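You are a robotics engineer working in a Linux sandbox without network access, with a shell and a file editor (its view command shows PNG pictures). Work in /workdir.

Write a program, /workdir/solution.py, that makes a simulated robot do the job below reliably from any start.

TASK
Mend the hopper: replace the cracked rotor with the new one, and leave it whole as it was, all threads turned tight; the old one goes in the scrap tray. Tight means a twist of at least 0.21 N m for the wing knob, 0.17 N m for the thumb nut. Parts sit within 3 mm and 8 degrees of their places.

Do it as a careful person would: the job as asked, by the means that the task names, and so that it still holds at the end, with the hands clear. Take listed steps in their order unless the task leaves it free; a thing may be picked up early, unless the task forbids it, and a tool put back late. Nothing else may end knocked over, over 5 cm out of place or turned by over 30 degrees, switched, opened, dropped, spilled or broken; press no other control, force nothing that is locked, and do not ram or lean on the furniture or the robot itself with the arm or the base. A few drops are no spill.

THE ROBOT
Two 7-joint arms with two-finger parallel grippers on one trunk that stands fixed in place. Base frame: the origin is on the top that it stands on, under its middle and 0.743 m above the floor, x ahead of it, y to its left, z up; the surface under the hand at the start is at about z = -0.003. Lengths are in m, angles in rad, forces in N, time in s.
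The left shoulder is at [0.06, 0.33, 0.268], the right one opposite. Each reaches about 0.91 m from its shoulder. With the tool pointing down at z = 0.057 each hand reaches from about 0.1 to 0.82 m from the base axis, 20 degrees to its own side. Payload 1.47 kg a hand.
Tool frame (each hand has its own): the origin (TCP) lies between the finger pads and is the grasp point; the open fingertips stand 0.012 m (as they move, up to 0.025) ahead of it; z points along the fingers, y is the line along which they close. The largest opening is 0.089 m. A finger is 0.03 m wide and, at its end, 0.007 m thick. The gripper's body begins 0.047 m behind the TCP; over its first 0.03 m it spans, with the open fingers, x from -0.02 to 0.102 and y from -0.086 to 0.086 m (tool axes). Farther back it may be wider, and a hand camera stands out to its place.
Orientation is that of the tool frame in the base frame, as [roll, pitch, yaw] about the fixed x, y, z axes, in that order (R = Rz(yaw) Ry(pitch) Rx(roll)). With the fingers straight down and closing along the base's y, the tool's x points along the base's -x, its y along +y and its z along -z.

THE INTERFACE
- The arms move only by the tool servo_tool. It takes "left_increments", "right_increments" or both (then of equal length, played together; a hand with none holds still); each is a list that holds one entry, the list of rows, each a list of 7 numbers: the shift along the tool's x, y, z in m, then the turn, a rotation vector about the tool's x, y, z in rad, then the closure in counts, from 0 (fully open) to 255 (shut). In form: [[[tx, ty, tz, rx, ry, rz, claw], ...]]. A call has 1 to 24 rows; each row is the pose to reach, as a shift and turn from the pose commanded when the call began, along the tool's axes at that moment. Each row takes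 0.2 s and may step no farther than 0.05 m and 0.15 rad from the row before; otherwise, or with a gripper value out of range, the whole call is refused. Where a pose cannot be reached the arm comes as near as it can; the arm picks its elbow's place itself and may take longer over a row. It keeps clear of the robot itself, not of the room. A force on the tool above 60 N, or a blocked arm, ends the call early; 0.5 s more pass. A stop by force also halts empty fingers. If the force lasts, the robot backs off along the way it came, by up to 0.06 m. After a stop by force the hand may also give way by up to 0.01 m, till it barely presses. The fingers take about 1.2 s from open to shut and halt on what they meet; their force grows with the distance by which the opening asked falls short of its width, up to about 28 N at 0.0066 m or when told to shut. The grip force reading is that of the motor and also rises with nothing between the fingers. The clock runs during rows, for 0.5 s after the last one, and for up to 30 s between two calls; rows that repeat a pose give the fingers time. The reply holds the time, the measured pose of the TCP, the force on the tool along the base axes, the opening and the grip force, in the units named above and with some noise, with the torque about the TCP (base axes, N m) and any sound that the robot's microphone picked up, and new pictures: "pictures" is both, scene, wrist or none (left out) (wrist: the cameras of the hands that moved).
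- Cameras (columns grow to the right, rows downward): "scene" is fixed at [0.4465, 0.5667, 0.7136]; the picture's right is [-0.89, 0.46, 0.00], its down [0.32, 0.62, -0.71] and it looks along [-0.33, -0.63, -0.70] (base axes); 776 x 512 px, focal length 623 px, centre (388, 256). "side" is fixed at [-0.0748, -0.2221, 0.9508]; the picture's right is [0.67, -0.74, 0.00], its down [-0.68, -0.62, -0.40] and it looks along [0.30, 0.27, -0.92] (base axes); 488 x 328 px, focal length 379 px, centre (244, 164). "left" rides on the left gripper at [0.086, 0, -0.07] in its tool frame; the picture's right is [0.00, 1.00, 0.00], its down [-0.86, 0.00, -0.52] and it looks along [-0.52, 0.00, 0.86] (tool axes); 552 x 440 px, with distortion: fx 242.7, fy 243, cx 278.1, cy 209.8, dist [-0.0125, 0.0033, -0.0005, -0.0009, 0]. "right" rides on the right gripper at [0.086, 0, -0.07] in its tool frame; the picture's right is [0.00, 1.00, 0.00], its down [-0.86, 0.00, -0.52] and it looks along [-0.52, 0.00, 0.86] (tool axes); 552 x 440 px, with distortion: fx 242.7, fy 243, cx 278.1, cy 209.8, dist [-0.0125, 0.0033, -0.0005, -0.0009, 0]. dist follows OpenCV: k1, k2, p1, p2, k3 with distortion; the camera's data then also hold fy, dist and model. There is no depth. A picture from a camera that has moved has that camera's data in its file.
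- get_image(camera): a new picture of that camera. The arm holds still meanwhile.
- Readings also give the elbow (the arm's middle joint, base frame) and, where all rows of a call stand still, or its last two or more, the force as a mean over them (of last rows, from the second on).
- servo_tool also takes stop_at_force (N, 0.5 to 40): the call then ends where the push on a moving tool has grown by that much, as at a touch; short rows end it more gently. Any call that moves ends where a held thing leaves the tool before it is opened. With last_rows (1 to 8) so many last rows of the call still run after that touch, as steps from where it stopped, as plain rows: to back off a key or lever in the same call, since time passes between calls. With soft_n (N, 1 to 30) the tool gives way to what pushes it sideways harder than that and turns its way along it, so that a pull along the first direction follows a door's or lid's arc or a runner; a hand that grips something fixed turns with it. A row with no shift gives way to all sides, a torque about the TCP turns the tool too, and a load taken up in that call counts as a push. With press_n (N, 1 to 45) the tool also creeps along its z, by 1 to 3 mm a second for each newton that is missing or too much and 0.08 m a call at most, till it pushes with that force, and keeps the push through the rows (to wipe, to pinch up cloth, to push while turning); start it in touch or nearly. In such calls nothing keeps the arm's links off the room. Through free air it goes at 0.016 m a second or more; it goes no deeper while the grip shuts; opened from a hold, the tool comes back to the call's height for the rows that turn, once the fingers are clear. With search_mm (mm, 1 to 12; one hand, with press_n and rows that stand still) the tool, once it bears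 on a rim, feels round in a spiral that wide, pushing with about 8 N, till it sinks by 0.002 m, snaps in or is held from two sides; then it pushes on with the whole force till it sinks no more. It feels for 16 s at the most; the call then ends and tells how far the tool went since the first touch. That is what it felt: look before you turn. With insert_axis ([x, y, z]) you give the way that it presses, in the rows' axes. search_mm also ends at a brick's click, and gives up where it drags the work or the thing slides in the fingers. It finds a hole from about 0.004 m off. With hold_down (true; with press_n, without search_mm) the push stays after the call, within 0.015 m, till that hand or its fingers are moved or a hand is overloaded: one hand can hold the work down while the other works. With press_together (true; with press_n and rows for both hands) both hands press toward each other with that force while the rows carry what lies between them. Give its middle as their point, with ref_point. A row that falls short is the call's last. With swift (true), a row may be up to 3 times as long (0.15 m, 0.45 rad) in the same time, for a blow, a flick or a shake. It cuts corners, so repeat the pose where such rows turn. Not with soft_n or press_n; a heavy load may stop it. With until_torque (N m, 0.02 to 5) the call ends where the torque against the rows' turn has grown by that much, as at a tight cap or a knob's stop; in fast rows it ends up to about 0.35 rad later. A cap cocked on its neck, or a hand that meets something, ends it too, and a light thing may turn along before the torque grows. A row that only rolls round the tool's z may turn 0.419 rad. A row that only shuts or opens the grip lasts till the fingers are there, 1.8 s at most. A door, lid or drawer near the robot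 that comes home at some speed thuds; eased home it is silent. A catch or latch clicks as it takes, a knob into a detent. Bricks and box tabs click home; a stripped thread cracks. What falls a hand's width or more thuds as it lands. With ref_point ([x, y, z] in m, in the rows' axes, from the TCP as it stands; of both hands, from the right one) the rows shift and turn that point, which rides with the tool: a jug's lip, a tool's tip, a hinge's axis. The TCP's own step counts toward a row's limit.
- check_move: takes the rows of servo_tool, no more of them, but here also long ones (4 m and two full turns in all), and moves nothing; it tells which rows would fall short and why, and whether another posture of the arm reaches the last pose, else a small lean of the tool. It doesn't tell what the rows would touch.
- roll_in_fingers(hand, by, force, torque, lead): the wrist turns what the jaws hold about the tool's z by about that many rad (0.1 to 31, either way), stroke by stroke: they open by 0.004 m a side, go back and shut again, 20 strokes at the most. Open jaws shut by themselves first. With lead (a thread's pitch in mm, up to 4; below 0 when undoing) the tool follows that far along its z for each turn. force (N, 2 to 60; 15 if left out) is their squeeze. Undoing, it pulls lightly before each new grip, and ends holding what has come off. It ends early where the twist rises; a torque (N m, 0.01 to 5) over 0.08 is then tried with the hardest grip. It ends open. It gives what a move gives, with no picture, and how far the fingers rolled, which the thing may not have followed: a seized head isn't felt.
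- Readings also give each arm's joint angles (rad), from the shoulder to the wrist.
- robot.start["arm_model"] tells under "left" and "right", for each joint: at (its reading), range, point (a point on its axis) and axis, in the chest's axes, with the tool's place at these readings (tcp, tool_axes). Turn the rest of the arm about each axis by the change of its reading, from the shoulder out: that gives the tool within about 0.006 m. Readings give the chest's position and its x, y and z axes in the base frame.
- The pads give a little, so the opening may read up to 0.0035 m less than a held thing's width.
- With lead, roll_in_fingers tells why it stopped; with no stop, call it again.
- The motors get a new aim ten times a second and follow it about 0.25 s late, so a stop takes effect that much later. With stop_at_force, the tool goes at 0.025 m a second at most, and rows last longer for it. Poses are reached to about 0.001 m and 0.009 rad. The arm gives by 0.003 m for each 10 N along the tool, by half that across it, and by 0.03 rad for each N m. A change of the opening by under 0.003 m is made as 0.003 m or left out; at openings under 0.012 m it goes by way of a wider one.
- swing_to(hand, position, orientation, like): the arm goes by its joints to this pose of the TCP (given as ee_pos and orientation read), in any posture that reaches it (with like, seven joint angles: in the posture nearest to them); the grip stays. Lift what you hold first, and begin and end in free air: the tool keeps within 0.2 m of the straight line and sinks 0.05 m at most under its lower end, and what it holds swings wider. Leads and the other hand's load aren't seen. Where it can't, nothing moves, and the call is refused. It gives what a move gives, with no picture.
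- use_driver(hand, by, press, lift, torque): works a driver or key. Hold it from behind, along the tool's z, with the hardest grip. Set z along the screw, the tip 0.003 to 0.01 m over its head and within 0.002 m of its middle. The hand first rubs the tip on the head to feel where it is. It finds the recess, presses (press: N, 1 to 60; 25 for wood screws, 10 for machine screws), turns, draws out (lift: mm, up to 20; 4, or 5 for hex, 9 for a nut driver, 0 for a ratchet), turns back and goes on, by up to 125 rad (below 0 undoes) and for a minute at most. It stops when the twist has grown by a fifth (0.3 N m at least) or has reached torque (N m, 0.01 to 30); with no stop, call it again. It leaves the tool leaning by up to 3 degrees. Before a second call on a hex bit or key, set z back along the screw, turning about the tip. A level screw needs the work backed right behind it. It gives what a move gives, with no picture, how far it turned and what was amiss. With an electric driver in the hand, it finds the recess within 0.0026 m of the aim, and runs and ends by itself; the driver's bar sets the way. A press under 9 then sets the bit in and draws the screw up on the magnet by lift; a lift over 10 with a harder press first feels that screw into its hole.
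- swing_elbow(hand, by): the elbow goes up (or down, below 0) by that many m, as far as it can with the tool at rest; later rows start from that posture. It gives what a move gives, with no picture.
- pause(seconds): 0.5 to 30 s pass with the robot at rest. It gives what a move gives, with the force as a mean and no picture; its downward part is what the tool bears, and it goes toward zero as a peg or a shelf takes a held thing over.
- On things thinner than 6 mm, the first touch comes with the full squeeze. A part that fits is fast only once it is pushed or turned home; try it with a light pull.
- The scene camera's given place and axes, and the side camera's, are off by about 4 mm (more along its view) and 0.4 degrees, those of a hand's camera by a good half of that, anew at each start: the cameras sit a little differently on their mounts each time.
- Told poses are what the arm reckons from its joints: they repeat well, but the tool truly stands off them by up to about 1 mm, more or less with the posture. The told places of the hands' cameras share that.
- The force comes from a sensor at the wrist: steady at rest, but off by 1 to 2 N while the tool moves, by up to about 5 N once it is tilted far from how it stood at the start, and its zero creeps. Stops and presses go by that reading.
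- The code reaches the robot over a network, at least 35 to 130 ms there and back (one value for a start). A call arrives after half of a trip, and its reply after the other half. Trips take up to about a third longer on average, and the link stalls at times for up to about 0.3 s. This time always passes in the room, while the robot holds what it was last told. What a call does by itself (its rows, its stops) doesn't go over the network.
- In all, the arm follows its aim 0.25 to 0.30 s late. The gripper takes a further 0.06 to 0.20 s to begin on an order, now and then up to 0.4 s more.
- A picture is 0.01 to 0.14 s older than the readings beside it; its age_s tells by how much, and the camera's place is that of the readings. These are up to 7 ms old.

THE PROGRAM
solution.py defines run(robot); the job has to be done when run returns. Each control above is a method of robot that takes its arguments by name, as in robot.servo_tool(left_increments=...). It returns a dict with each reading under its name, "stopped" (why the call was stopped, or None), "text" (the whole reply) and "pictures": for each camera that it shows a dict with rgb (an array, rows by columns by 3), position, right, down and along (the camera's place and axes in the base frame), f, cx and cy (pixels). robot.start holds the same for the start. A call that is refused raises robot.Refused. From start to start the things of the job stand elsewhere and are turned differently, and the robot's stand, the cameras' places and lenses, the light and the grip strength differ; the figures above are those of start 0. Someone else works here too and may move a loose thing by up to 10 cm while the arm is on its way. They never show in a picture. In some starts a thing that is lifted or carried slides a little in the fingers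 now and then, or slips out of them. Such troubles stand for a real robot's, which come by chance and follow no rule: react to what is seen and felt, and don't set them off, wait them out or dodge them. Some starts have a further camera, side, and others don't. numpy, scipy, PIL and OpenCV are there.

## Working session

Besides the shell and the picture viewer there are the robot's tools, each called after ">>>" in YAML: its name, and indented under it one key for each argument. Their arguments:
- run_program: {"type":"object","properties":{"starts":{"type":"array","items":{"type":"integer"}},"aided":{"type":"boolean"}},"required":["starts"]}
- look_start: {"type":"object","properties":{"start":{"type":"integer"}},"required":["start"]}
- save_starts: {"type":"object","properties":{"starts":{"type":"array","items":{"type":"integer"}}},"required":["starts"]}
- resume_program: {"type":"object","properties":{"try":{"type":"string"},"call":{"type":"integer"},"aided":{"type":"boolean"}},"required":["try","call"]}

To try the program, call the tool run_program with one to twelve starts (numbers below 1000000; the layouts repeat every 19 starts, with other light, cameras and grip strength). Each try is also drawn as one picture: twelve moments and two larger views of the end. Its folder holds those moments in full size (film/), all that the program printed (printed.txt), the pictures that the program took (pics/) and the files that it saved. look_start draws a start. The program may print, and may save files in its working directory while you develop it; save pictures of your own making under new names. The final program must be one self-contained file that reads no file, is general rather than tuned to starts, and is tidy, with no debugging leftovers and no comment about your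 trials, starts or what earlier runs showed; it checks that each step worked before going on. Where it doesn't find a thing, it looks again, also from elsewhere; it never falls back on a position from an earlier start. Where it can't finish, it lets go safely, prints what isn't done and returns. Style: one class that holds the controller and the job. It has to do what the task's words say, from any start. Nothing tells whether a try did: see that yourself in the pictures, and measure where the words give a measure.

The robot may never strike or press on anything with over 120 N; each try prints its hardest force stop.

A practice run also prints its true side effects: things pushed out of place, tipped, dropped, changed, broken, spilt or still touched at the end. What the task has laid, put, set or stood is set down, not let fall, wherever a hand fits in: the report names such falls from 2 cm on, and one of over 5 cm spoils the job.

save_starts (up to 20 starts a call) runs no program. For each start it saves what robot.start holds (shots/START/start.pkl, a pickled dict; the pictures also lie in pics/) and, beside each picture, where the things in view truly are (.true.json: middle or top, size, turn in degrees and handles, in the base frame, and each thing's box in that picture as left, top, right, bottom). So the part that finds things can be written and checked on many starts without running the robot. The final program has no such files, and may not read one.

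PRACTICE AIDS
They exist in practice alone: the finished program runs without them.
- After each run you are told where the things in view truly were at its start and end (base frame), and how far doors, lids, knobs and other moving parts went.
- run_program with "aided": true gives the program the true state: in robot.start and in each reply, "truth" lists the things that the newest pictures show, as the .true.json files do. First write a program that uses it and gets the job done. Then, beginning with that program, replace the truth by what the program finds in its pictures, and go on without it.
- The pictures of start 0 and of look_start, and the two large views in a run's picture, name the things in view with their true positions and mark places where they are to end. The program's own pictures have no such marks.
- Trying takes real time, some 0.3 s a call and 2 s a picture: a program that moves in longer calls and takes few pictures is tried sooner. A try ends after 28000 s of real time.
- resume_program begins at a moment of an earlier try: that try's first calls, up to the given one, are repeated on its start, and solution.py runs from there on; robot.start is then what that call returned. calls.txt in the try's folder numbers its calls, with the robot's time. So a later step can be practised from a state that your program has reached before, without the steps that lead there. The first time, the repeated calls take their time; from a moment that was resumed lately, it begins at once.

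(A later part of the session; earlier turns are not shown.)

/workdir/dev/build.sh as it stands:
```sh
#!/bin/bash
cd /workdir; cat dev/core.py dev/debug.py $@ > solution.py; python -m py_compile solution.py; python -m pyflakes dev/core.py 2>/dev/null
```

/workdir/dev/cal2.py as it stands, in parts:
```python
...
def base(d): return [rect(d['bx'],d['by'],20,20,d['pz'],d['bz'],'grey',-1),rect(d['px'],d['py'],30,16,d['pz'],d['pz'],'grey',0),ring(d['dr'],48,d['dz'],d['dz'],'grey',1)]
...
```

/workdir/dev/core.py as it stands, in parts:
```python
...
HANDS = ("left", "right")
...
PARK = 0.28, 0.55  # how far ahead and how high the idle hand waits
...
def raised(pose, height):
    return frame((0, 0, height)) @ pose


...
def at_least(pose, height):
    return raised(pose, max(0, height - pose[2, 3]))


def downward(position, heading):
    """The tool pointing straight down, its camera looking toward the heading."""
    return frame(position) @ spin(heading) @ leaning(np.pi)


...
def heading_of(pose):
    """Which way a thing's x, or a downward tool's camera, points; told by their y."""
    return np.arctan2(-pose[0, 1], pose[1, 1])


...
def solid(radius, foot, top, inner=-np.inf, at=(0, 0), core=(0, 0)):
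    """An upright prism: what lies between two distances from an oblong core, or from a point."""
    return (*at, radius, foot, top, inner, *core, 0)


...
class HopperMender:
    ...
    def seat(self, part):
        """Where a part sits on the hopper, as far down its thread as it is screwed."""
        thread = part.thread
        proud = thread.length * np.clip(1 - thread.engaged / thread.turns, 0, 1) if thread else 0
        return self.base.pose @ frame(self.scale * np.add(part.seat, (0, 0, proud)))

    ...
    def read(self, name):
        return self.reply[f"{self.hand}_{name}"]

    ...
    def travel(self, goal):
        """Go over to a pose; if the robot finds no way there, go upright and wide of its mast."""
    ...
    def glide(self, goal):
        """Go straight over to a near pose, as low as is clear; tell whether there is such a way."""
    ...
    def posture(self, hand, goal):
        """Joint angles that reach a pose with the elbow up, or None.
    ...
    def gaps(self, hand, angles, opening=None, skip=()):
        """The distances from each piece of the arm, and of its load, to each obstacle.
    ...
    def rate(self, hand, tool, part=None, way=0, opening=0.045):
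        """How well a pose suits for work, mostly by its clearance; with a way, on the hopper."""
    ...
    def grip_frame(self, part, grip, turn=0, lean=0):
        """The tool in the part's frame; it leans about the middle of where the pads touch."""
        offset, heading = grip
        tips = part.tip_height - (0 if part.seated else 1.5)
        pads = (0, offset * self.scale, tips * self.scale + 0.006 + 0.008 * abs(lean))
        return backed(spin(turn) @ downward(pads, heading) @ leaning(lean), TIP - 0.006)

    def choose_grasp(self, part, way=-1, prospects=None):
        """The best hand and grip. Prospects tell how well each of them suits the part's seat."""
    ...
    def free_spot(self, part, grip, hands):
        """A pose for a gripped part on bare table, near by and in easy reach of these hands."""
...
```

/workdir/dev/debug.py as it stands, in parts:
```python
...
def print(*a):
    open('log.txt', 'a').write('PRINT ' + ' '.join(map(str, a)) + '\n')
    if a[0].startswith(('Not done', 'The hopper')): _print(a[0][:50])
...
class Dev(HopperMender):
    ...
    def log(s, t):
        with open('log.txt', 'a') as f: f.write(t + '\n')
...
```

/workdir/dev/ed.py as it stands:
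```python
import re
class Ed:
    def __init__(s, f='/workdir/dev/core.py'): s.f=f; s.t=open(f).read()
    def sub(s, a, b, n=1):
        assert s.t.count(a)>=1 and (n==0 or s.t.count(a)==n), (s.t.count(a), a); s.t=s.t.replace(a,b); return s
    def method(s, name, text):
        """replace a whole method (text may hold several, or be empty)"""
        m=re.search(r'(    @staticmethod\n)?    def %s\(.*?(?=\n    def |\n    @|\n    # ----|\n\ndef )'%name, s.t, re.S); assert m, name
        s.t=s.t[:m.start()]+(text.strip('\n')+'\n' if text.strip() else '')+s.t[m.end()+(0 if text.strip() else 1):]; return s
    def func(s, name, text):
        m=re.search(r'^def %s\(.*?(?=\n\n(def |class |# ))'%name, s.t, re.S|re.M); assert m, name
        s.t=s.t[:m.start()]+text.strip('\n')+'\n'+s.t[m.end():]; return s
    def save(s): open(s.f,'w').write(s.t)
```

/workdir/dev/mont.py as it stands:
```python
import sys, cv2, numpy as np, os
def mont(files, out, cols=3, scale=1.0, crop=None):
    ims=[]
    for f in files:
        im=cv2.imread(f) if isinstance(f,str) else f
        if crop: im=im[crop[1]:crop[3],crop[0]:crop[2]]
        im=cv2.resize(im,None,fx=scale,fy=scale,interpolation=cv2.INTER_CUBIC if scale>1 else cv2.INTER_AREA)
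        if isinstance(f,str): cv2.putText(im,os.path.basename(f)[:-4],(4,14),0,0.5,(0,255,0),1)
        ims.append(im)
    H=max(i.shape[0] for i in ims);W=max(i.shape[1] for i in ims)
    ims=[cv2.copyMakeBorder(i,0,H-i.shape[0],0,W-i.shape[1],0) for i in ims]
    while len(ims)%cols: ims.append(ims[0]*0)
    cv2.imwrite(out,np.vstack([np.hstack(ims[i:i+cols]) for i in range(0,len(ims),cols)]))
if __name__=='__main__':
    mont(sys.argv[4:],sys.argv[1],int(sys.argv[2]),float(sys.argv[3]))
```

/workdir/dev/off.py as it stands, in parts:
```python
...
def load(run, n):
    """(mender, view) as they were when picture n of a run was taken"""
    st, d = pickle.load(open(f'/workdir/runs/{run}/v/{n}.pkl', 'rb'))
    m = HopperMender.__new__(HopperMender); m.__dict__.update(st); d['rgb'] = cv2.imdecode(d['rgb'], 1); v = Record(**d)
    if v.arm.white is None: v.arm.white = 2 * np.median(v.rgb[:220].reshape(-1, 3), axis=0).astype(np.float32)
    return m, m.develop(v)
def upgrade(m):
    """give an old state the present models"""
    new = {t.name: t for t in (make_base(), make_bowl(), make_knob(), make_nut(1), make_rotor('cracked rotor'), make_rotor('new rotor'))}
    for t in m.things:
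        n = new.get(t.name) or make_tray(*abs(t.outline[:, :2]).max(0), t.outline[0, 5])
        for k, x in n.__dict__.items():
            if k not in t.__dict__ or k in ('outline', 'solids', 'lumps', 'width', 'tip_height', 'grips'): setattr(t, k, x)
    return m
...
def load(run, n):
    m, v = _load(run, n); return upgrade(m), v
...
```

```bash
cd /workdir; ls runs | tail -32 | tr '\n' ' '; cat runs/04[0-3]*/probe.txt | cut -c1-220; grep -n "PARK" dev/core.py
```

```text
039_start141 039_start142 039_start143 039_start144 040_start140 041_start137 042_start145 042_start146 042_start147 042_start148 042_start149 042_start150 042_start151 042_start152 042_start153 042_start154 042_start155 042_start156 043_start154 044_start148 044_start151 044_start154 044_start157 044_start158 044_start159 044_start160 044_start161 044_start162 044_start163 044_start164 044_start165 045_start151 left (0, 0.22, 0.55, 0) q [-0.01, -0.532, 0.003, 1.536, 0.002, 2.136, -0.007] elbow [-0.0429, 0.3289, 0.547]
     111 ok ok ok ok |     197 ok ok ok ok |     -86 ok 6a ok ok |      11 ok 5a ok 5a |
left (0, 0.22, 0.72, 0) failed the place is out of reach
left (0, 0.22, 0.72, 0.3) failed the place is out of reach
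left (0, 0.13, 0.72, 0.2) failed the place is out of reach
left (0, 0.13, 0.65, 0) q [-0.01, -0.351, 0.003, 0.874, 0.0, 2.615, -0.007] elbow [0.0091, 0.3289, 0.561]
     111 ok ok ok ok |     197 ok ok ok ok |     -86 ok 6a ok ok |      11 ok 5a ok 5a |
left (0.6, 0.25, 0.7, 0.4) failed the place is out of reach
left (1.2, 0.45, 0.55, 0) q [-1.152, 0.365, -0.11, 0.538, 0.052, 2.244, -0.019] elbow [0.1172, 0.473, 0.523]
     111 ok 4a ok 2a |     197 5a 2a 6a 2a |     -86 4a 4a 6a 2a |      11 5a 3a 7a 2a |
right (0, 0.22, 0.55, 0.22) q [-0.463, -0.559, 0.202, 1.534, 0.131, 2.15, -0.218] elbow [-0.0351, -0.2709, 0.544]
     249 4a 2a ok 6a |     163 3a 2a ok ok |      86 5a 2a ok 6a |     -11 4a 2a ok 4a |
right (0, 0.22, 0.72, 0.22) failed the place is out of reach
right (0, 0.13, 0.72, 0.15) failed the place is out of reach
right (0, 0.3, 0.75, 0.22) failed the place is out of reach
24:PARK = 0.28, 0.55  # how far ahead and how high the idle hand waits
782:            if goal[2, 3] >= PARK[1] or not self.glide(goal):
851:        self.travel(downward((PARK[0], self.arms[self.hand].points[0, 1], PARK[1]), np.pi))
899:        bearing, tucked = np.arctan2(y, x), hand == "right" or goal[2, 3] > PARK[1] - 0.03
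958:        other_arm = [solid(0.13, PARK[1] - 0.03, 2, at=(PARK[0], y)),
```

View /workdir/start0/pics/000_scene.png

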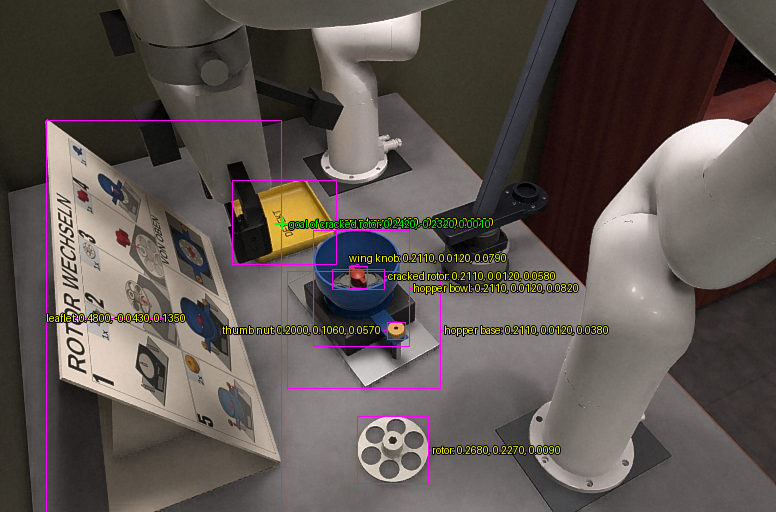

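```bash
cd /workdir; cat > dev/x47.py <<'E'
from ed import Ed
e = Ed()
e.method('park', '''
    def park(self):
        tool, side = self.tool(), self.arms[self.hand].points[0, 1]
        if self.base.seated and tool[1, 3] / side < -0.5:  # come out from under the other hand
            self.glide(downward(raised(self.base.pose, 0.21)[:3, 3], heading_of(tool)))
        self.travel(downward((PARK[0], side, PARK[1]), np.pi))
''')
e.sub('''                score = min(2 * room - 0.02, *(self.rate(hand, pose @ grip) for hand in hands))
                options.append((score, cost.min(), pose))
''', '''                scores = [self.rate(hand, at_least(pose @ grip, self.table + height))
                          for hand, height in product(hands, (0, 0.2))]
                options.append((min(2 * room - 0.02, *scores), cost.min(), pose))
''')
e.save()
E
dev/py x47.py; cat dev/t44.py; cat > dev/t48.py <<'E'
from off import *
import re, core_044, os
def state(run, text, k=0):
    calls = re.findall(r'== %s \(call (\d+)\)' % text, open(f'/workdir/runs/{run}/log.txt').read())
    st = pickle.load(open(f'/workdir/runs/{run}/state_{calls[k]}.pkl', 'rb')); out = []
    for C in (core_044.HopperMender, HopperMender):
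        m = C.__new__(C); m.__dict__.update(pickle.loads(pickle.dumps(st))); m.out_of_reach = []
        m.reply = {f'{h}_{n}': x for h in HANDS for n, x in (('finger_gap', 0.04), ('joint angles', np.zeros(7)))}; out.append(m)
    return out
if __name__ == '__main__':
  for s in range(147, 166):
    run = f'044_start{s}' if os.path.exists(f'/workdir/runs/044_start{s}') else f'042_start{s}'; line = f'{s} '
    for m in state(run, 'fit the new rotor'):
        p = m.choose_grasp(m.new, prospects={(h, n): 0.03 for h in HANDS for n in range(9)}); line += f'{p.hand[0]}{p.score*1000:.0f} '
    for k in (0, 1):
        line += '| '
        for m in state(run, 'take off the thumb nut', k):
            n = m.nuts[k]; p = m.choose_grasp(n); m.hand, m.held, n.seated = p.hand, n, False; m.grip = m.grip_frame(n, n.grips[0]); t = time.time()
            P = m.free_spot(n, m.grip, {m.hand}); line += f'{p.hand[0]}{P[:2,3].round(2)}{m.rate(m.hand, P @ m.grip)*1000:.0f}/{m.rate(m.hand, at_least(P @ m.grip, .2))*1000:.0f} '
    line += '| '
    for m in state(run, 'take off the bowl'):
        n = m.bowl; p = m.choose_grasp(n); m.hand, m.held, n.seated = p.hand, n, False; m.grip = p.grip
        P = m.free_spot(n, m.grip, {m.hand}); line += f'{p.hand[0]}{P[:2,3].round(2)}{m.rate(m.hand, P @ m.grip)*1000:.0f} '
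    print(line, flush=True)
E
dev/py t48.py
```

```text
from off import *
for n in (61, 67, 71, 75):
    m, v = load('042_start151', n - 1); k = m.nuts[0]; m.held, m.grip = k, inv(k.pose) @ v.tool
    m.reply = {'left_joint angles': m.posture('left', v.tool), 'right_joint angles': np.zeros(7), 'left_finger_gap': 0.026}
    t = time.time(); p = m.free_spot(k, m.grip, {'left', 'right'}); a = k.pose[:2, 3].round(3); k.pose = p; m.held = None
    plan = m.choose_grasp(k, prospects={('left', 0): -1, ('right', 0): 0.012})
    print(n, f'{time.time() - t:.1f}', a, p[:2, 3].round(3), [round(m.rate(h, p @ m.grip, k), 3) for h in HANDS], round(plan.score, 3), [(h, q[:3, 3].round(2).tolist()) for h, q in m.out_of_reach])
cv2.imwrite('/workdir/dev/a.png', showmap(m))
147 l30 l30 | l[0.36 0.24]26/29 l[0.36 0.24]26/29 | l[0.32 0.36]27/30 l[0.32 0.36]27/30 | l[0.36 0.6 ]30 l[0.36 0.6 ]30 
148 r-10 r-23 | l[0.3 0.2]25/29 l[0.3 0.2]25/29 | l[ 0.24 -0.06]25/30 l[ 0.24 -0.06]25/30 | l[0.38 0.4 ]30 l[0.38 0.4 ]30 
149 l24 l24 | l[0.42 0.1 ]26/30 l[0.42 0.1 ]26/30 | l[0.2  0.08]25/29 l[0.2  0.08]25/29 | l[0.36 0.26]30 l[0.36 0.26]30 
150 l24 l24 | l[ 0.32 -0.26]13/20 l[ 0.32 -0.24]15/26 | l[0.22 0.08]25/29 l[0.22 0.08]25/29 | l[0.38 0.3 ]30 l[0.38 0.3 ]30 
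151 l23 l23 | r[0.2  0.28]4/-3 r[0.22 0.28]4/7 | l[ 0.2 -0.1]27/30 l[ 0.2 -0.1]27/30 | l[0.22 0.56]30 l[0.22 0.56]30 
152 l30 l30 | l[ 0.32 -0.12]13/29 l[ 0.32 -0.12]13/29 | l[0.36 0.28]26/30 l[0.36 0.28]26/30 | l[0.3  0.44]30 l[0.3  0.44]30 
153 l30 l30 | l[ 0.3 -0.1]26/30 l[ 0.3 -0.1]26/30 | l[0.32 0.28]26/30 l[0.32 0.28]26/30 | l[0.24 0.5 ]29 l[0.26 0.5 ]30 
154 l24 l24 | l[0.34 0.  ]26/30 l[0.34 0.  ]26/30 | r[0.26 0.24]8/10 r[0.26 0.24]8/10 | l[0.4  0.48]30 l[0.4  0.48]30 
155 l24 l24 | l[0.36 0.02]27/30 l[0.36 0.02]27/30 | l[0.38 0.32]26/30 l[0.38 0.32]26/30 | l[0.48 0.46]30 l[0.48 0.46]30 
156 l30 l30 | l[0.38 0.02]26/30 l[0.38 0.02]26/30 | l[ 0.2 -0.1]27/30 l[ 0.2 -0.1]27/30 | l[0.38 0.5 ]30 l[0.38 0.5 ]30 
157 l22 l22 | l[ 0.34 -0.04]26/30 l[ 0.34 -0.04]26/30 | r[0.34 0.22]8/10 r[0.34 0.22]8/10 | l[0.32 0.58]30 l[0.32 0.58]30 
158 l30 l30 | l[0.36 0.12]26/29 l[0.36 0.12]26/29 | l[0.28 0.14]24/29 l[0.28 0.14]24/29 | l[0.3  0.44]30 l[0.3  0.44]30 
159 r-37 r-83 | l[0.34 0.32]26/29 l[0.34 0.32]26/29 | l[ 0.3  -0.06]26/30 l[ 0.3  -0.06]26/30 | l[0.34 0.54]30 l[0.34 0.54]30 
160 r-160 r-160 | l[0.32 0.14]26/29 l[0.32 0.14]26/29 | l[ 0.34 -0.22]26/28 l[ 0.34 -0.22]26/28 | l[0.32 0.38]30 l[0.32 0.38]30 
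161 l30 l30 | r[0.32 0.18]8/11 r[0.32 0.18]8/11 | l[ 0.26 -0.04]27/30 l[ 0.26 -0.04]27/30 | l[0.5  0.38]30 l[0.5  0.38]30 
162 l24 l24 | l[0.34 0.22]26/29 l[0.34 0.22]26/29 | l[ 0.2  -0.04]26/29 l[ 0.2  -0.04]26/29 | l[0.46 0.38]30 l[0.46 0.38]30 
163 l30 l30 | l[0.38 0.24]25/29 l[0.38 0.24]25/29 | l[ 0.2  -0.04]26/30 l[ 0.2  -0.04]26/30 | l[0.44 0.46]30 l[0.44 0.46]30 
164 l24 l24 | l[0.34 0.34]25/30 l[0.34 0.34]25/30 | l[ 0.26 -0.04]26/30 l[ 0.26 -0.04]26/30 | l[0.36 0.5 ]30 l[0.36 0.5 ]30 
165 l30 l30 | l[0.3  0.02]26/30 l[0.3  0.02]26/30 | r[0.3  0.22]9/10 r[0.3 0.2]9/10 | l[0.28 0.48]30 l[0.28 0.48]30 
```

```bash
cd /workdir; for s in 148 159 160; do grep -A14 "== fit the new rotor" runs/044_start$s/log.txt | grep "plan\|reach_for\|!!" | cut -c1-150; done; cat > dev/t49.py <<'E'
from t48 import *
np.set_printoptions(linewidth=220, suppress=True)
for d in sorted(glob.glob('/workdir/runs/0[34]*_start*')):
    run = d.split('/')[-1]; s = int(run.split('start')[1])
    try: ms = state(run, 'fit the new rotor')
    except Exception as e: continue
    m = ms[0]
    if min(norm(m.new.pose[:2, 3] - a.points[0, :2]) for a in m.arms.values()) > 0.19: continue
    line = f'{run} L{s % 19} {m.new.pose[:2,3].round(3)} '
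    for m in ms:
        upgrade(m); part = m.new; prospects = {}
        for hand, (number, grip) in product(HANDS, enumerate(part.grips)):
            prospects[hand, number] = max(m.rate(hand, m.seat(part) @ m.grip_frame(part, grip, turn), part, 1) for turn in part.seat_turns)
        for p in (m.choose_grasp(part, prospects=prospects), m.choose_grasp(part)):
            T = part.pose @ p.grip; G = m.gaps(p.hand, m.posture(p.hand, T), 0.045, [part])
            line += f'{p.hand[0]}{p.score*1000:.0f} h{np.degrees(heading_of(T)):.0f} l{np.degrees(np.arccos(np.clip(-T[2,2],-1,1))):.0f} c{G.min(axis=0).argmin()} b{G.min(axis=1).argmin()}, '
        line += '| '
    print(line, flush=True)
E
dev/py t49.py 2>&1 | tail -30
```

```text
 plan new rotor right score -10 head 170 lean 14
 plan new rotor left score 19 head 155 lean 26
!! TROUBLE the new rotor has moved
 plan new rotor left score 22 head 5 lean 14
 plan new rotor right score -37 head 172 lean 14
 plan new rotor left score 16 head -158 lean 26
  #355 761s reach_for l [200.4,379.3,56.9] y-158 F[0.3,-0.9,0.2] Tz-0.11 g46.0/0.1 q-0.0/0.0  
  #356 763s reach_for l [186.9,374.7,25.7] y-158 F[0.1,-0.9,0.7] Tz-0.11 g46.0/0.1 q-0.0/0.0  
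 plan new rotor right score -160 head 133 lean 14
 plan new rotor left score 5 head 58 lean 26
  #348 747s reach_for l [26.3,192.2,58.9] y58 F[-0.6,0.5,-0.4] Tz-0.05 g44.4/0.0 q-0.0/-0.1  
  #349 749s reach_for l [33.3,204.7,27.7] y58 F[-0.5,0.7,-0.3] Tz-0.04 g44.4/0.0 q-0.0/-0.1  
032_start113 L18 [0.191 0.404] l25 h-144 l14 c11 b14, l25 h-144 l14 c11 b14, | l25 h-144 l14 c31 b14, l25 h-144 l14 c31 b14, | 
032_start119 L5 [0.201 0.422] l22 h70 l14 c11 b12, l22 h70 l14 c11 b12, | l22 h70 l14 c31 b12, l22 h70 l14 c31 b12, | 
032_start121 L7 [0.178 0.371] r-38 h172 l14 c9 b24, l13 h-173 l26 c4 b0, | r-86 h172 l14 c4 b0, l-3 h-158 l26 c4 b1, | 
032_start122 L8 [0.038 0.213] r-163 h133 l14 c10 b24, l4 h58 l26 c4 b0, | r-163 h133 l14 c10 b24, l-14 h58 l37 c4 b4, | 
037_start129 L15 [0.192 0.329] r-9 h170 l14 c11 b14, l19 h155 l26 c11 b14, | r-19 h170 l14 c4 b4, l11 h170 l26 c4 b4, | 
037_start130 L16 [0.169 0.186] l24 h11 l14 c11 b12, l24 h11 l14 c11 b12, | l24 h11 l14 c31 b12, l24 h11 l14 c31 b12, | 
037_start132 L18 [0.191 0.403] l21 h-159 l14 c20 b21, l21 h-159 l14 c20 b21, | l21 h-159 l14 c18 b21, l21 h-159 l14 c18 b21, | 
039_start138 L5 [0.2   0.422] l24 h85 l14 c11 b12, l23 h85 l14 c11 b12, | l24 h85 l14 c31 b12, l23 h85 l14 c31 b12, | 
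039_start141 L8 [0.039 0.213] r-164 h118 l14 c2 b30, l3 h58 l26 c4 b0, | r-164 h118 l14 c2 b30, l-15 h58 l37 c4 b4, | 
042_start145 L12 [0.234 0.342] l24 h-55 l14 c11 b13, l24 h-55 l14 c11 b13, | l24 h-55 l14 c31 b13, l24 h-55 l14 c31 b13, | 
042_start148 L15 [0.192 0.33 ] r-10 h170 l14 c4 b0, l19 h155 l26 c11 b14, | r-23 h-175 l0 c4 b1, l11 h170 l26 c4 b4, | 
042_start149 L16 [0.169 0.186] l24 h11 l14 c11 b12, l24 h11 l14 c11 b12, | l24 h11 l14 c31 b12, l24 h11 l14 c31 b12, | 
042_start151 L18 [0.19  0.404] l25 h-144 l14 c11 b14, l25 h-144 l14 c11 b14, | l25 h-144 l14 c31 b14, l25 h-144 l14 c31 b14, | 
044_start148 L15 [0.192 0.33 ] r-10 h170 l14 c4 b0, l19 h155 l26 c11 b14, | r-23 h-175 l0 c4 b1, l11 h170 l26 c4 b4, | 
044_start151 L18 [0.19  0.404] l23 h-159 l14 c20 b21, l23 h-159 l14 c20 b21, | l23 h-159 l14 c4 b0, l23 h-159 l14 c4 b0, | 
044_start157 L5 [0.201 0.421] l22 h70 l14 c11 b12, l22 h70 l14 c11 b12, | l22 h70 l14 c31 b12, l22 h70 l14 c31 b12, | 
044_start159 L7 [0.178 0.371] r-37 h172 l14 c9 b24, l18 h-158 l26 c4 b1, | r-83 h172 l14 c4 b0, l-2 h-158 l26 c4 b1, | 
044_start160 L8 [0.039 0.212] r-160 h133 l14 c10 b24, l5 h58 l26 c4 b0, | r-160 h133 l14 c10 b24, l-10 h58 l37 c4 b4, | 
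044_start164 L12 [0.236 0.342] l24 h65 l14 c11 b12, l24 h65 l14 c11 b12, | l24 h65 l14 c31 b12, l24 h65 l14 c31 b12, | 
```

```bash
cd /workdir; cat > dev/x48.py <<'E'
from ed import Ed
e = Ed()
e.sub("((0.06, 0.34), (0.105, 0.012))", "((0.06, 0.34), (0.085, 0.012))")
e.sub("                     solid(0.07, 0.3, 2, at=(x, y)),\n", "                     solid(0.07, 0.3, 2, at=(x, y)), solid(0.11, -1, 0.015, at=(x, y)),\n")
e.save()
E
dev/py x48.py; dev/py t49.py 2>&1 | tail -7; dev/py t48.py | sed -n '5p;8p;19p'; dev/build.sh; awk 'length > 100' dev/core.py
```

```text
042_start151 L18 [0.19  0.404] l25 h-144 l14 c11 b14, l25 h-144 l14 c11 b14, | l25 h-144 l14 c32 b14, l25 h-144 l14 c32 b14, | 
044_start148 L15 [0.192 0.33 ] r-10 h170 l14 c4 b0, l19 h155 l26 c11 b14, | r-28 h-175 l0 c9 b1, l19 h155 l26 c32 b14, | 
044_start151 L18 [0.19  0.404] l23 h-159 l14 c20 b21, l23 h-159 l14 c20 b21, | l23 h-159 l14 c19 b21, l23 h-159 l14 c19 b21, | 
044_start157 L5 [0.201 0.421] l22 h70 l14 c11 b12, l22 h70 l14 c11 b12, | l22 h70 l14 c32 b12, l22 h70 l14 c32 b12, | 
044_start159 L7 [0.178 0.371] r-37 h172 l14 c9 b24, l18 h-158 l26 c4 b1, | r-109 h172 l14 c9 b0, l18 h-158 l26 c4 b1, | 
044_start160 L8 [0.039 0.212] r-160 h133 l14 c10 b24, l5 h58 l26 c4 b0, | r-160 h133 l14 c11 b24, l5 h58 l26 c4 b0, | 
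044_start164 L12 [0.236 0.342] l24 h65 l14 c11 b12, l24 h65 l14 c11 b12, | l24 h65 l14 c32 b12, l24 h65 l14 c32 b12, | 
151 l23 l23 | r[0.2  0.28]4/-3 r[0.26 0.28]2/4 | l[ 0.2 -0.1]27/30 l[ 0.2 -0.1]27/30 | l[0.22 0.56]30 l[0.22 0.56]30 
154 l24 l24 | l[0.34 0.  ]26/30 l[0.34 0.  ]26/30 | r[0.26 0.24]8/10 r[0.26 0.24]8/10 | l[0.4  0.48]30 l[0.4  0.48]30 
165 l30 l30 | l[0.3  0.02]26/30 l[0.3  0.02]26/30 | r[0.3  0.22]9/10 r[0.3  0.22]9/10 | l[0.28 0.48]30 l[0.28 0.48]30 
```

>>> run_program:
  starts: [151,170,189,173,184,180,166,167,168,169,178,179]
  aided: true

```text
start 151: the program ran to its end; ended at 1625 s after 726 calls; force stops 0; side effects: none; picture: runs/046_start151/film.png
truly, at the start (base frame, m): hopper base middle [0.177, 0.091, 0.045], turned -99.0 degrees; rotor middle [0.191, 0.404, 0.013], turned -84.0 degrees; hopper bowl middle [0.177, 0.091, 0.094], turned -99.0 degrees; wing knob middle [0.177, 0.091, 0.092], turned -99.0 degrees; thumb nut middle [0.194, 0.195, 0.067], turned -99.0 degrees; thumb nut middle [0.16, -0.014, 0.067], turned -99.0 degrees; cracked rotor middle [0.177, 0.091, 0.068], turned -99.0 degrees; scrap tray top [0.246, -0.226, 0.004], turned -83.0 degrees; leaflet middle [0.415, 0.024, 0.137], turned -82.0 degrees; scrap tray middle [0.246, -0.226, 0.011], turned -83.0 degrees; insulating tape middle [0.59, -0.367, 0.01], turned -83.0 degrees; oil can middle [0.495, 0.599, 0.092], turned -63.0 degrees
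truly, at the end (base frame, m): hopper base middle [0.177, 0.092, 0.045], turned -99.0 degrees; rotor middle [0.177, 0.092, 0.068], turned -160.0 degrees; hopper bowl middle [0.176, 0.092, 0.094], turned -99.0 degrees; wing knob middle [0.177, 0.092, 0.092], turned 35.0 degrees; thumb nut middle [0.194, 0.196, 0.067], turned -110.0 degrees; thumb nut middle [0.16, -0.013, 0.067], turned -16.0 degrees; cracked rotor middle [0.245, -0.225, 0.017], turned -143.0 degrees; scrap tray top [0.246, -0.226, 0.004], turned -83.0 degrees
The hopper is mended.

start 170: the program ran to its end; ended at 1715 s after 785 calls; force stops 0; side effects: none; picture: runs/046_start170/film.png
truly, at the start (base frame, m): hopper base middle [0.177, 0.091, 0.045], turned -99.0 degrees; rotor middle [0.191, 0.404, 0.013], turned -84.0 degrees; hopper bowl middle [0.177, 0.091, 0.094], turned -99.0 degrees; wing knob middle [0.177, 0.091, 0.092], turned -99.0 degrees; thumb nut middle [0.194, 0.195, 0.067], turned -99.0 degrees; thumb nut middle [0.16, -0.014, 0.067], turned -99.0 degrees; cracked rotor middle [0.177, 0.091, 0.068], turned -99.0 degrees; scrap tray top [0.246, -0.226, 0.004], turned -83.0 degrees; leaflet middle [0.415, 0.024, 0.137], turned -82.0 degrees; oil can middle [0.495, 0.599, 0.092], turned -63.0 degrees; scrap tray middle [0.246, -0.226, 0.011], turned -83.0 degrees
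truly, at the end (base frame, m): hopper base middle [0.176, 0.091, 0.045], turned -99.0 degrees; rotor middle [0.176, 0.091, 0.068], turned 21.0 degrees; hopper bowl middle [0.176, 0.091, 0.094], turned -99.0 degrees; wing knob middle [0.176, 0.091, 0.092], turned 38.0 degrees; thumb nut middle [0.193, 0.196, 0.067], turned -32.0 degrees; thumb nut middle [0.159, -0.013, 0.067], turned 6.0 degrees; cracked rotor middle [0.245, -0.226, 0.017], turned -144.0 degrees; scrap tray top [0.246, -0.226, 0.004], turned -83.0 degrees
The hopper is mended.

start 189: the program ran to its end; ended at 1984 s after 945 calls; force stops 0; side effects: none; picture: runs/046_start189/film.png
truly, at the start (base frame, m): hopper base middle [0.177, 0.091, 0.045], turned -99.0 degrees; rotor middle [0.191, 0.404, 0.013], turned -84.0 degrees; hopper bowl middle [0.177, 0.091, 0.094], turned -99.0 degrees; wing knob middle [0.177, 0.091, 0.092], turned -99.0 degrees; thumb nut middle [0.194, 0.195, 0.067], turned -99.0 degrees; thumb nut middle [0.16, -0.014, 0.067], turned -99.0 degrees; cracked rotor middle [0.177, 0.091, 0.068], turned -99.0 degrees; scrap tray top [0.246, -0.226, 0.004], turned -83.0 degrees; leaflet middle [0.415, 0.024, 0.137], turned -82.0 degrees; oil can middle [0.495, 0.599, 0.092], turned -63.0 degrees; scrap tray middle [0.246, -0.226, 0.011], turned -83.0 degrees
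truly, at the end (base frame, m): hopper base middle [0.176, 0.092, 0.045], turned -100.0 degrees; rotor middle [0.176, 0.092, 0.068], turned -160.0 degrees; hopper bowl middle [0.176, 0.092, 0.094], turned -100.0 degrees; wing knob middle [0.176, 0.092, 0.092], turned -5.0 degrees; thumb nut middle [0.194, 0.196, 0.067], turned -8.0 degrees; thumb nut middle [0.157, -0.012, 0.067], turned -85.0 degrees; cracked rotor middle [0.246, -0.227, 0.017], turned -24.0 degrees; scrap tray top [0.246, -0.227, 0.004], turned -83.0 degrees
The hopper is mended.

start 173: the program ran to its end; ended at 1879 s after 958 calls; force stops 0; side effects: none; picture: runs/046_start173/film.png
truly, at the start (base frame, m): hopper base middle [0.221, 0.111, 0.031], turned -47.0 degrees; rotor middle [0.263, 0.337, 0.002], turned -115.0 degrees; hopper bowl middle [0.221, 0.111, 0.075], turned -47.0 degrees; wing knob middle [0.221, 0.111, 0.073], turned -47.0 degrees; thumb nut middle [0.157, 0.18, 0.051], turned -47.0 degrees; thumb nut middle [0.286, 0.042, 0.051], turned -47.0 degrees; cracked rotor middle [0.221, 0.111, 0.051], turned -47.0 degrees; scrap tray top [0.313, -0.144, -0.005], turned -84.0 degrees; leaflet middle [0.557, 0.119, 0.118], turned -95.0 degrees; scrap tray middle [0.313, -0.144, 0.002], turned -84.0 degrees; oil can middle [0.571, 0.679, 0.088], turned -64.0 degrees; insulating tape middle [0.655, -0.288, 0.001], turned -84.0 degrees
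truly, at the end (base frame, m): hopper base middle [0.221, 0.116, 0.031], turned -47.0 degrees; rotor middle [0.221, 0.116, 0.051], turned -167.0 degrees; hopper bowl middle [0.222, 0.116, 0.075], turned -47.0 degrees; wing knob middle [0.221, 0.116, 0.073], turned 143.0 degrees; thumb nut middle [0.156, 0.185, 0.051], turned -12.0 degrees; thumb nut middle [0.286, 0.047, 0.051], turned -8.0 degrees; cracked rotor middle [0.314, -0.143, 0.006], turned 6.0 degrees; scrap tray top [0.313, -0.144, -0.005], turned -84.0 degrees
The hopper is mended.

start 184: the program ran to its end; ended at 2035 s after 880 calls; force stops 0; side effects: none; picture: runs/046_start184/film.png
truly, at the start (base frame, m): hopper base middle [0.176, 0.113, 0.032], turned -87.0 degrees; rotor middle [0.392, 0.295, 0.002], turned -165.0 degrees; hopper bowl middle [0.176, 0.113, 0.078], turned -87.0 degrees; wing knob middle [0.176, 0.113, 0.075], turned -87.0 degrees; thumb nut middle [0.171, 0.211, 0.053], turned -87.0 degrees; thumb nut middle [0.181, 0.015, 0.053], turned -87.0 degrees; cracked rotor middle [0.176, 0.113, 0.053], turned -87.0 degrees; scrap tray top [0.305, -0.143, -0.005], turned -87.0 degrees; leaflet middle [0.587, 0.109, 0.127], turned -88.0 degrees; scrap tray middle [0.305, -0.143, 0.002], turned -87.0 degrees; insulating tape middle [0.64, -0.304, 0.001], turned 93.0 degrees; oil can middle [0.605, 0.666, 0.086], turned -67.0 degrees
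truly, at the end (base frame, m): hopper base middle [0.176, 0.114, 0.032], turned -87.0 degrees; rotor middle [0.176, 0.113, 0.053], turned 153.0 degrees; hopper bowl middle [0.175, 0.113, 0.078], turned -87.0 degrees; wing knob middle [0.176, 0.114, 0.075], turned -21.0 degrees; thumb nut middle [0.171, 0.211, 0.053], turned -54.0 degrees; thumb nut middle [0.181, 0.016, 0.053], turned 15.0 degrees; cracked rotor middle [0.305, -0.145, 0.007], turned -87.0 degrees; scrap tray top [0.305, -0.143, -0.005], turned -87.0 degrees
The hopper is mended.

start 180: the program ran to its end; ended at 2102 s after 894 calls; force stops 0; side effects: none; picture: runs/046_start180/film.png
truly, at the start (base frame, m): hopper base middle [0.178, 0.117, 0.041], turned -106.0 degrees; rotor middle [0.297, 0.368, 0.01], turned 105.0 degrees; hopper bowl middle [0.178, 0.117, 0.088], turned -106.0 degrees; wing knob middle [0.178, 0.117, 0.086], turned -106.0 degrees; thumb nut middle [0.206, 0.215, 0.062], turned -106.0 degrees; thumb nut middle [0.149, 0.019, 0.062], turned -106.0 degrees; cracked rotor middle [0.178, 0.117, 0.063], turned -106.0 degrees; scrap tray top [0.243, -0.182, 0.002], turned -93.0 degrees; leaflet middle [0.557, -0.027, 0.14], turned -95.0 degrees; oil can middle [0.627, 0.591, 0.096], turned -73.0 degrees
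truly, at the end (base frame, m): hopper base middle [0.176, 0.118, 0.041], turned -107.0 degrees; rotor middle [0.176, 0.118, 0.063], turned 13.0 degrees; hopper bowl middle [0.176, 0.117, 0.088], turned -107.0 degrees; wing knob middle [0.176, 0.118, 0.086], turned -40.0 degrees; thumb nut middle [0.205, 0.216, 0.062], turned -91.0 degrees; thumb nut middle [0.147, 0.02, 0.062], turned -93.0 degrees; cracked rotor middle [0.245, -0.183, 0.014], turned -93.0 degrees; scrap tray top [0.243, -0.182, 0.002], turned -93.0 degrees
The hopper is mended.

start 166: the program ran to its end; ended at 1312 s after 611 calls; force stops 0; side effects: none; picture: runs/046_start166/film.png
truly, at the start (base frame, m): hopper base middle [0.267, 0.129, 0.034], turned -5.0 degrees; rotor middle [0.235, 0.482, 0.004], turned 173.0 degrees; hopper bowl middle [0.267, 0.129, 0.08], turned -5.0 degrees; wing knob middle [0.267, 0.129, 0.078], turned -5.0 degrees; thumb nut middle [0.169, 0.138, 0.054], turned -5.0 degrees; thumb nut middle [0.365, 0.12, 0.054], turned -5.0 degrees; cracked rotor middle [0.267, 0.129, 0.055], turned -5.0 degrees; scrap tray top [0.289, -0.11, -0.004], turned -84.0 degrees; scrap tray middle [0.289, -0.11, 0.003], turned -84.0 degrees; leaflet middle [0.556, 0.304, 0.117], turned -87.0 degrees; oil can middle [0.557, 0.71, 0.088], turned -64.0 degrees; insulating tape middle [0.63, -0.258, 0.002], turned -84.0 degrees
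truly, at the end (base frame, m): hopper base middle [0.268, 0.13, 0.034], turned -5.0 degrees; rotor middle [0.268, 0.129, 0.055], turned 115.0 degrees; hopper bowl middle [0.267, 0.13, 0.08], turned -5.0 degrees; wing knob middle [0.268, 0.13, 0.078], turned 69.0 degrees; thumb nut middle [0.169, 0.139, 0.054], turned -58.0 degrees; thumb nut middle [0.366, 0.121, 0.054], turned 49.0 degrees; cracked rotor middle [0.288, -0.111, 0.008], turned -24.0 degrees; scrap tray top [0.289, -0.11, -0.004], turned -84.0 degrees
The hopper is mended.

start 167: the program ran to its end; ended at 1753 s after 861 calls; force stops 0; side effects: none; picture: runs/046_start167/film.png
truly, at the start (base frame, m): hopper base middle [0.242, 0.071, 0.041], turned -169.0 degrees; rotor middle [0.192, 0.329, 0.012], turned -25.0 degrees; hopper bowl middle [0.242, 0.071, 0.086], turned -169.0 degrees; wing knob middle [0.242, 0.071, 0.084], turned -169.0 degrees; thumb nut middle [0.337, 0.089, 0.061], turned -169.0 degrees; thumb nut middle [0.147, 0.052, 0.061], turned -169.0 degrees; cracked rotor middle [0.242, 0.071, 0.062], turned -169.0 degrees; scrap tray top [0.204, -0.185, 0.004], turned -96.0 degrees; leaflet middle [0.514, 0.048, 0.126], turned -88.0 degrees; scrap tray middle [0.204, -0.185, 0.011], turned -96.0 degrees
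truly, at the end (base frame, m): hopper base middle [0.24, 0.074, 0.041], turned -169.0 degrees; rotor middle [0.24, 0.073, 0.062], turned 12.0 degrees; hopper bowl middle [0.24, 0.073, 0.086], turned -168.0 degrees; wing knob middle [0.24, 0.074, 0.084], turned 114.0 degrees; thumb nut middle [0.335, 0.092, 0.061], turned 59.0 degrees; thumb nut middle [0.145, 0.055, 0.061], turned -73.0 degrees; cracked rotor middle [0.203, -0.185, 0.016], turned -126.0 degrees; scrap tray top [0.204, -0.185, 0.004], turned -96.0 degrees
The hopper is mended.

start 168: the program ran to its end; ended at 1442 s after 683 calls; force stops 0; side effects: none; picture: runs/046_start168/film.png
truly, at the start (base frame, m): hopper base middle [0.329, -0.041, 0.036], turned -28.0 degrees; rotor middle [0.169, 0.186, 0.007], turned -4.0 degrees; hopper bowl middle [0.329, -0.041, 0.08], turned -28.0 degrees; wing knob middle [0.329, -0.041, 0.078], turned -28.0 degrees; thumb nut middle [0.246, 0.004, 0.056], turned -28.0 degrees; thumb nut middle [0.413, -0.086, 0.056], turned -28.0 degrees; cracked rotor middle [0.329, -0.041, 0.056], turned -28.0 degrees; scrap tray top [0.289, -0.23, 0.0], turned -95.0 degrees; leaflet middle [0.601, 0.109, 0.125], turned -100.0 degrees; scrap tray middle [0.289, -0.23, 0.007], turned -95.0 degrees; insulating tape middle [0.598, -0.436, 0.005], turned -95.0 degrees
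truly, at the end (base frame, m): hopper base middle [0.329, -0.041, 0.036], turned -29.0 degrees; rotor middle [0.329, -0.041, 0.056], turned -29.0 degrees; hopper bowl middle [0.33, -0.041, 0.08], turned -28.0 degrees; wing knob middle [0.329, -0.041, 0.078], turned -114.0 degrees; thumb nut middle [0.246, 0.005, 0.056], turned -10.0 degrees; thumb nut middle [0.413, -0.086, 0.056], turned 0.0 degrees; cracked rotor middle [0.287, -0.231, 0.011], turned -65.0 degrees; scrap tray top [0.289, -0.231, 0.0], turned -95.0 degrees
The hopper is mended.

start 169: the program ran to its end; ended at 1655 s after 767 calls; force stops 0; side effects: none; picture: runs/046_start169/film.png
truly, at the start (base frame, m): hopper base middle [0.207, -0.095, 0.039], turned -90.0 degrees; rotor middle [0.194, 0.182, 0.007], turned 72.0 degrees; hopper bowl middle [0.207, -0.095, 0.088], turned -90.0 degrees; wing knob middle [0.207, -0.095, 0.086], turned -90.0 degrees; thumb nut middle [0.208, 0.011, 0.061], turned -90.0 degrees; thumb nut middle [0.206, -0.201, 0.061], turned -90.0 degrees; cracked rotor middle [0.207, -0.095, 0.062], turned -90.0 degrees; scrap tray top [0.41, -0.141, -0.002], turned -154.0 degrees; leaflet middle [0.594, -0.002, 0.12], turned -85.0 degrees; insulating tape middle [0.654, -0.469, 0.003], turned -85.0 degrees; scrap tray middle [0.41, -0.141, 0.005], turned -154.0 degrees
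truly, at the end (base frame, m): hopper base middle [0.207, -0.095, 0.039], turned -91.0 degrees; rotor middle [0.207, -0.095, 0.062], turned 30.0 degrees; hopper bowl middle [0.206, -0.094, 0.088], turned -90.0 degrees; wing knob middle [0.207, -0.095, 0.086], turned -160.0 degrees; thumb nut middle [0.208, 0.011, 0.061], turned 13.0 degrees; thumb nut middle [0.206, -0.201, 0.061], turned -47.0 degrees; cracked rotor middle [0.411, -0.14, 0.011], turned -94.0 degrees; scrap tray top [0.41, -0.141, -0.002], turned -154.0 degrees
The hopper is mended.

start 178: the program ran to its end; ended at 1609 s after 719 calls; force stops 0; side effects: none; picture: runs/046_start178/film.png
truly, at the start (base frame, m): hopper base middle [0.33, 0.131, 0.037], turned -96.0 degrees; rotor middle [0.178, 0.371, 0.004], turned -68.0 degrees; hopper bowl middle [0.33, 0.131, 0.086], turned -96.0 degrees; wing knob middle [0.33, 0.131, 0.083], turned -96.0 degrees; thumb nut middle [0.342, 0.237, 0.058], turned -96.0 degrees; thumb nut middle [0.318, 0.026, 0.058], turned -96.0 degrees; cracked rotor middle [0.33, 0.131, 0.059], turned -96.0 degrees; scrap tray top [0.341, -0.181, -0.004], turned -83.0 degrees; leaflet middle [0.564, 0.2, 0.123], turned -76.0 degrees; oil can middle [0.589, 0.645, 0.086], turned -63.0 degrees; scrap tray middle [0.341, -0.181, 0.003], turned -83.0 degrees
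truly, at the end (base frame, m): hopper base middle [0.329, 0.134, 0.037], turned -96.0 degrees; rotor middle [0.329, 0.133, 0.059], turned -157.0 degrees; hopper bowl middle [0.329, 0.133, 0.085], turned -97.0 degrees; wing knob middle [0.329, 0.134, 0.083], turned 47.0 degrees; thumb nut middle [0.341, 0.239, 0.058], turned -36.0 degrees; thumb nut middle [0.317, 0.028, 0.058], turned -32.0 degrees; cracked rotor middle [0.34, -0.182, 0.008], turned -143.0 degrees; scrap tray top [0.341, -0.181, -0.004], turned -83.0 degrees
The hopper is mended.

start 179: the program ran to its end; ended at 1670 s after 762 calls; force stops 0; side effects: none; picture: runs/046_start179/film.png
truly, at the start (base frame, m): hopper base middle [0.242, -0.015, 0.037], turned -109.0 degrees; rotor middle [0.039, 0.212, 0.006], turned -92.0 degrees; hopper bowl middle [0.242, -0.015, 0.084], turned -109.0 degrees; wing knob middle [0.242, -0.015, 0.082], turned -109.0 degrees; thumb nut middle [0.274, 0.081, 0.058], turned -109.0 degrees; thumb nut middle [0.209, -0.112, 0.058], turned -109.0 degrees; cracked rotor middle [0.242, -0.015, 0.059], turned -109.0 degrees; scrap tray top [0.216, -0.271, -0.003], turned -88.0 degrees; leaflet middle [0.506, 0.031, 0.129], turned -88.0 degrees; scrap tray middle [0.216, -0.271, 0.004], turned -88.0 degrees; insulating tape middle [0.546, -0.442, 0.003], turned -88.0 degrees
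truly, at the end (base frame, m): hopper base middle [0.242, -0.014, 0.037], turned -109.0 degrees; rotor middle [0.241, -0.014, 0.059], turned -168.0 degrees; hopper bowl middle [0.241, -0.013, 0.084], turned -108.0 degrees; wing knob middle [0.242, -0.014, 0.082], turned 71.0 degrees; thumb nut middle [0.274, 0.083, 0.058], turned -64.0 degrees; thumb nut middle [0.209, -0.111, 0.058], turned 28.0 degrees; cracked rotor middle [0.215, -0.27, 0.01], turned -118.0 degrees; scrap tray top [0.216, -0.271, -0.003], turned -88.0 degrees
The hopper is mended.
```

```bash
cd /workdir; cp dev/core.py dev/core_046.py; cat dev/sm.py | head -40; dev/py sm.py 046 | cut -c1-260 | head -70
```

```text
"""sm.py NNN : compact summary of a batch"""
import sys,glob,re
for f in sorted(glob.glob(f'/workdir/runs/{sys.argv[1]}*/log.txt'),key=lambda f:int(re.findall(r'start(\d+)',f)[0])):
    L=open(f).read().split('\n'); out=[]; n=0
    for l in L:
        k=re.match(r'  #(\d+)',l); n=k[1] if k else n
        if l.startswith('!! TROUBLE'): out.append(l[11:].replace('the ','')[:38])
        elif 'heard' in l: out.append(f'#{n} '+l.split('heard')[1][:12])
        elif 'refused' in l or 'out of reach,' in l or 'Error' in l or 'leant' in l or 'Letting go' in l or l.startswith('DROP'): out.append(f'#{n} '+l.split('!!')[-1][:60])
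        elif l.startswith('END') and l!='END []': out.append(l)
        k=re.search(r'(v\d+) held (.*) err (\S+) (\S+)d tilt (\S+) slid (\[.*\]) (.*)',l)
        if k and (max(map(abs,eval(k[3])))>1.9 or max(map(abs,eval(k[6])))>2.5): out.append(' '.join(k.groups()).replace(', ',','))
    o=[]
    for x in out:
        if o and o[-1][0]==x: o[-1][1]+=1
        else: o.append([x,1])
    tw=[l.split()[1:] for l in L if l.startswith(' twists')]; tw=[t for t in tw if max(map(int,t[-6:]))>8]
    print(re.findall(r'start(\d+)',f)[0]+':','; '.join(x+(f' x{c}' if c>1 else '') for x,c in o[:14]))
    if len(sys.argv)>2: print('    low',' '.join(l.split()[1] for l in L if l.startswith(' lower'))[:150],'| tw',' / '.join(f'({len(t)}) '+' '.join(t[-5:]) for t in tw))
151: v13 thumb nut [-0.2,-0.3,-2.3] -0.1 0/0 [-1.0,-0.2,-0.0] q0.66/0.66/1; v21 bowl [-1.1,-1.0,-0.6] -0.1 0/0 [0.3,-0.5,3.0] q0.5/0.91/56
166: 
167: thumb nut slipped out of fingers; bowl slipped out of fingers; #533 : thud']; thumb nut slipped out of fingers
168: 
169: v22 wing knob [-1.9,1.4,-3.2] 2.0 0/0 [-2.9,-0.3,-0.0] q0.11/0.56/5; thumb nut may not be tight yet
170: new rotor is not between fingers; #412  ['left hand out of reach,approached as far as the arm can: ; arm fell short
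173: v32 cracked rotor [-1.0,0.5,-2.5] 1.5 0/0 [-0.5,-0.1,0.0] q0.59/0.64/56; bowl is not between fingers; thumb nut may not be tight yet; #741 : thud']; thumb nut slipped out of fingers; thumb nut may not be tight yet
178: 
179: v22 wing knob [-1.2,1.9,-2.7] -0.0 2/0 [-2.5,0.0,-4.4] q0.26/0.69/256
180: 
184: thumb nut may not be tight yet
189: v13 thumb nut [0.6,-2.6,-0.4] -0.4 0/0 [-2.0,0.1,-0.0] q0.51/0.51/1; thumb nut slipped out of fingers; v22 thumb nut [-0.3,2.6,-1.5] -0.1 0/0 [-2.7,0.0,-0.0] q0.65/0.65/1; v26 bowl [0.4,1.6,1.2] -0.2 1/1 [0.3,-0.1,2.8] q0.44/0.95/256; v47 bowl [-0.0,-0.9,
```

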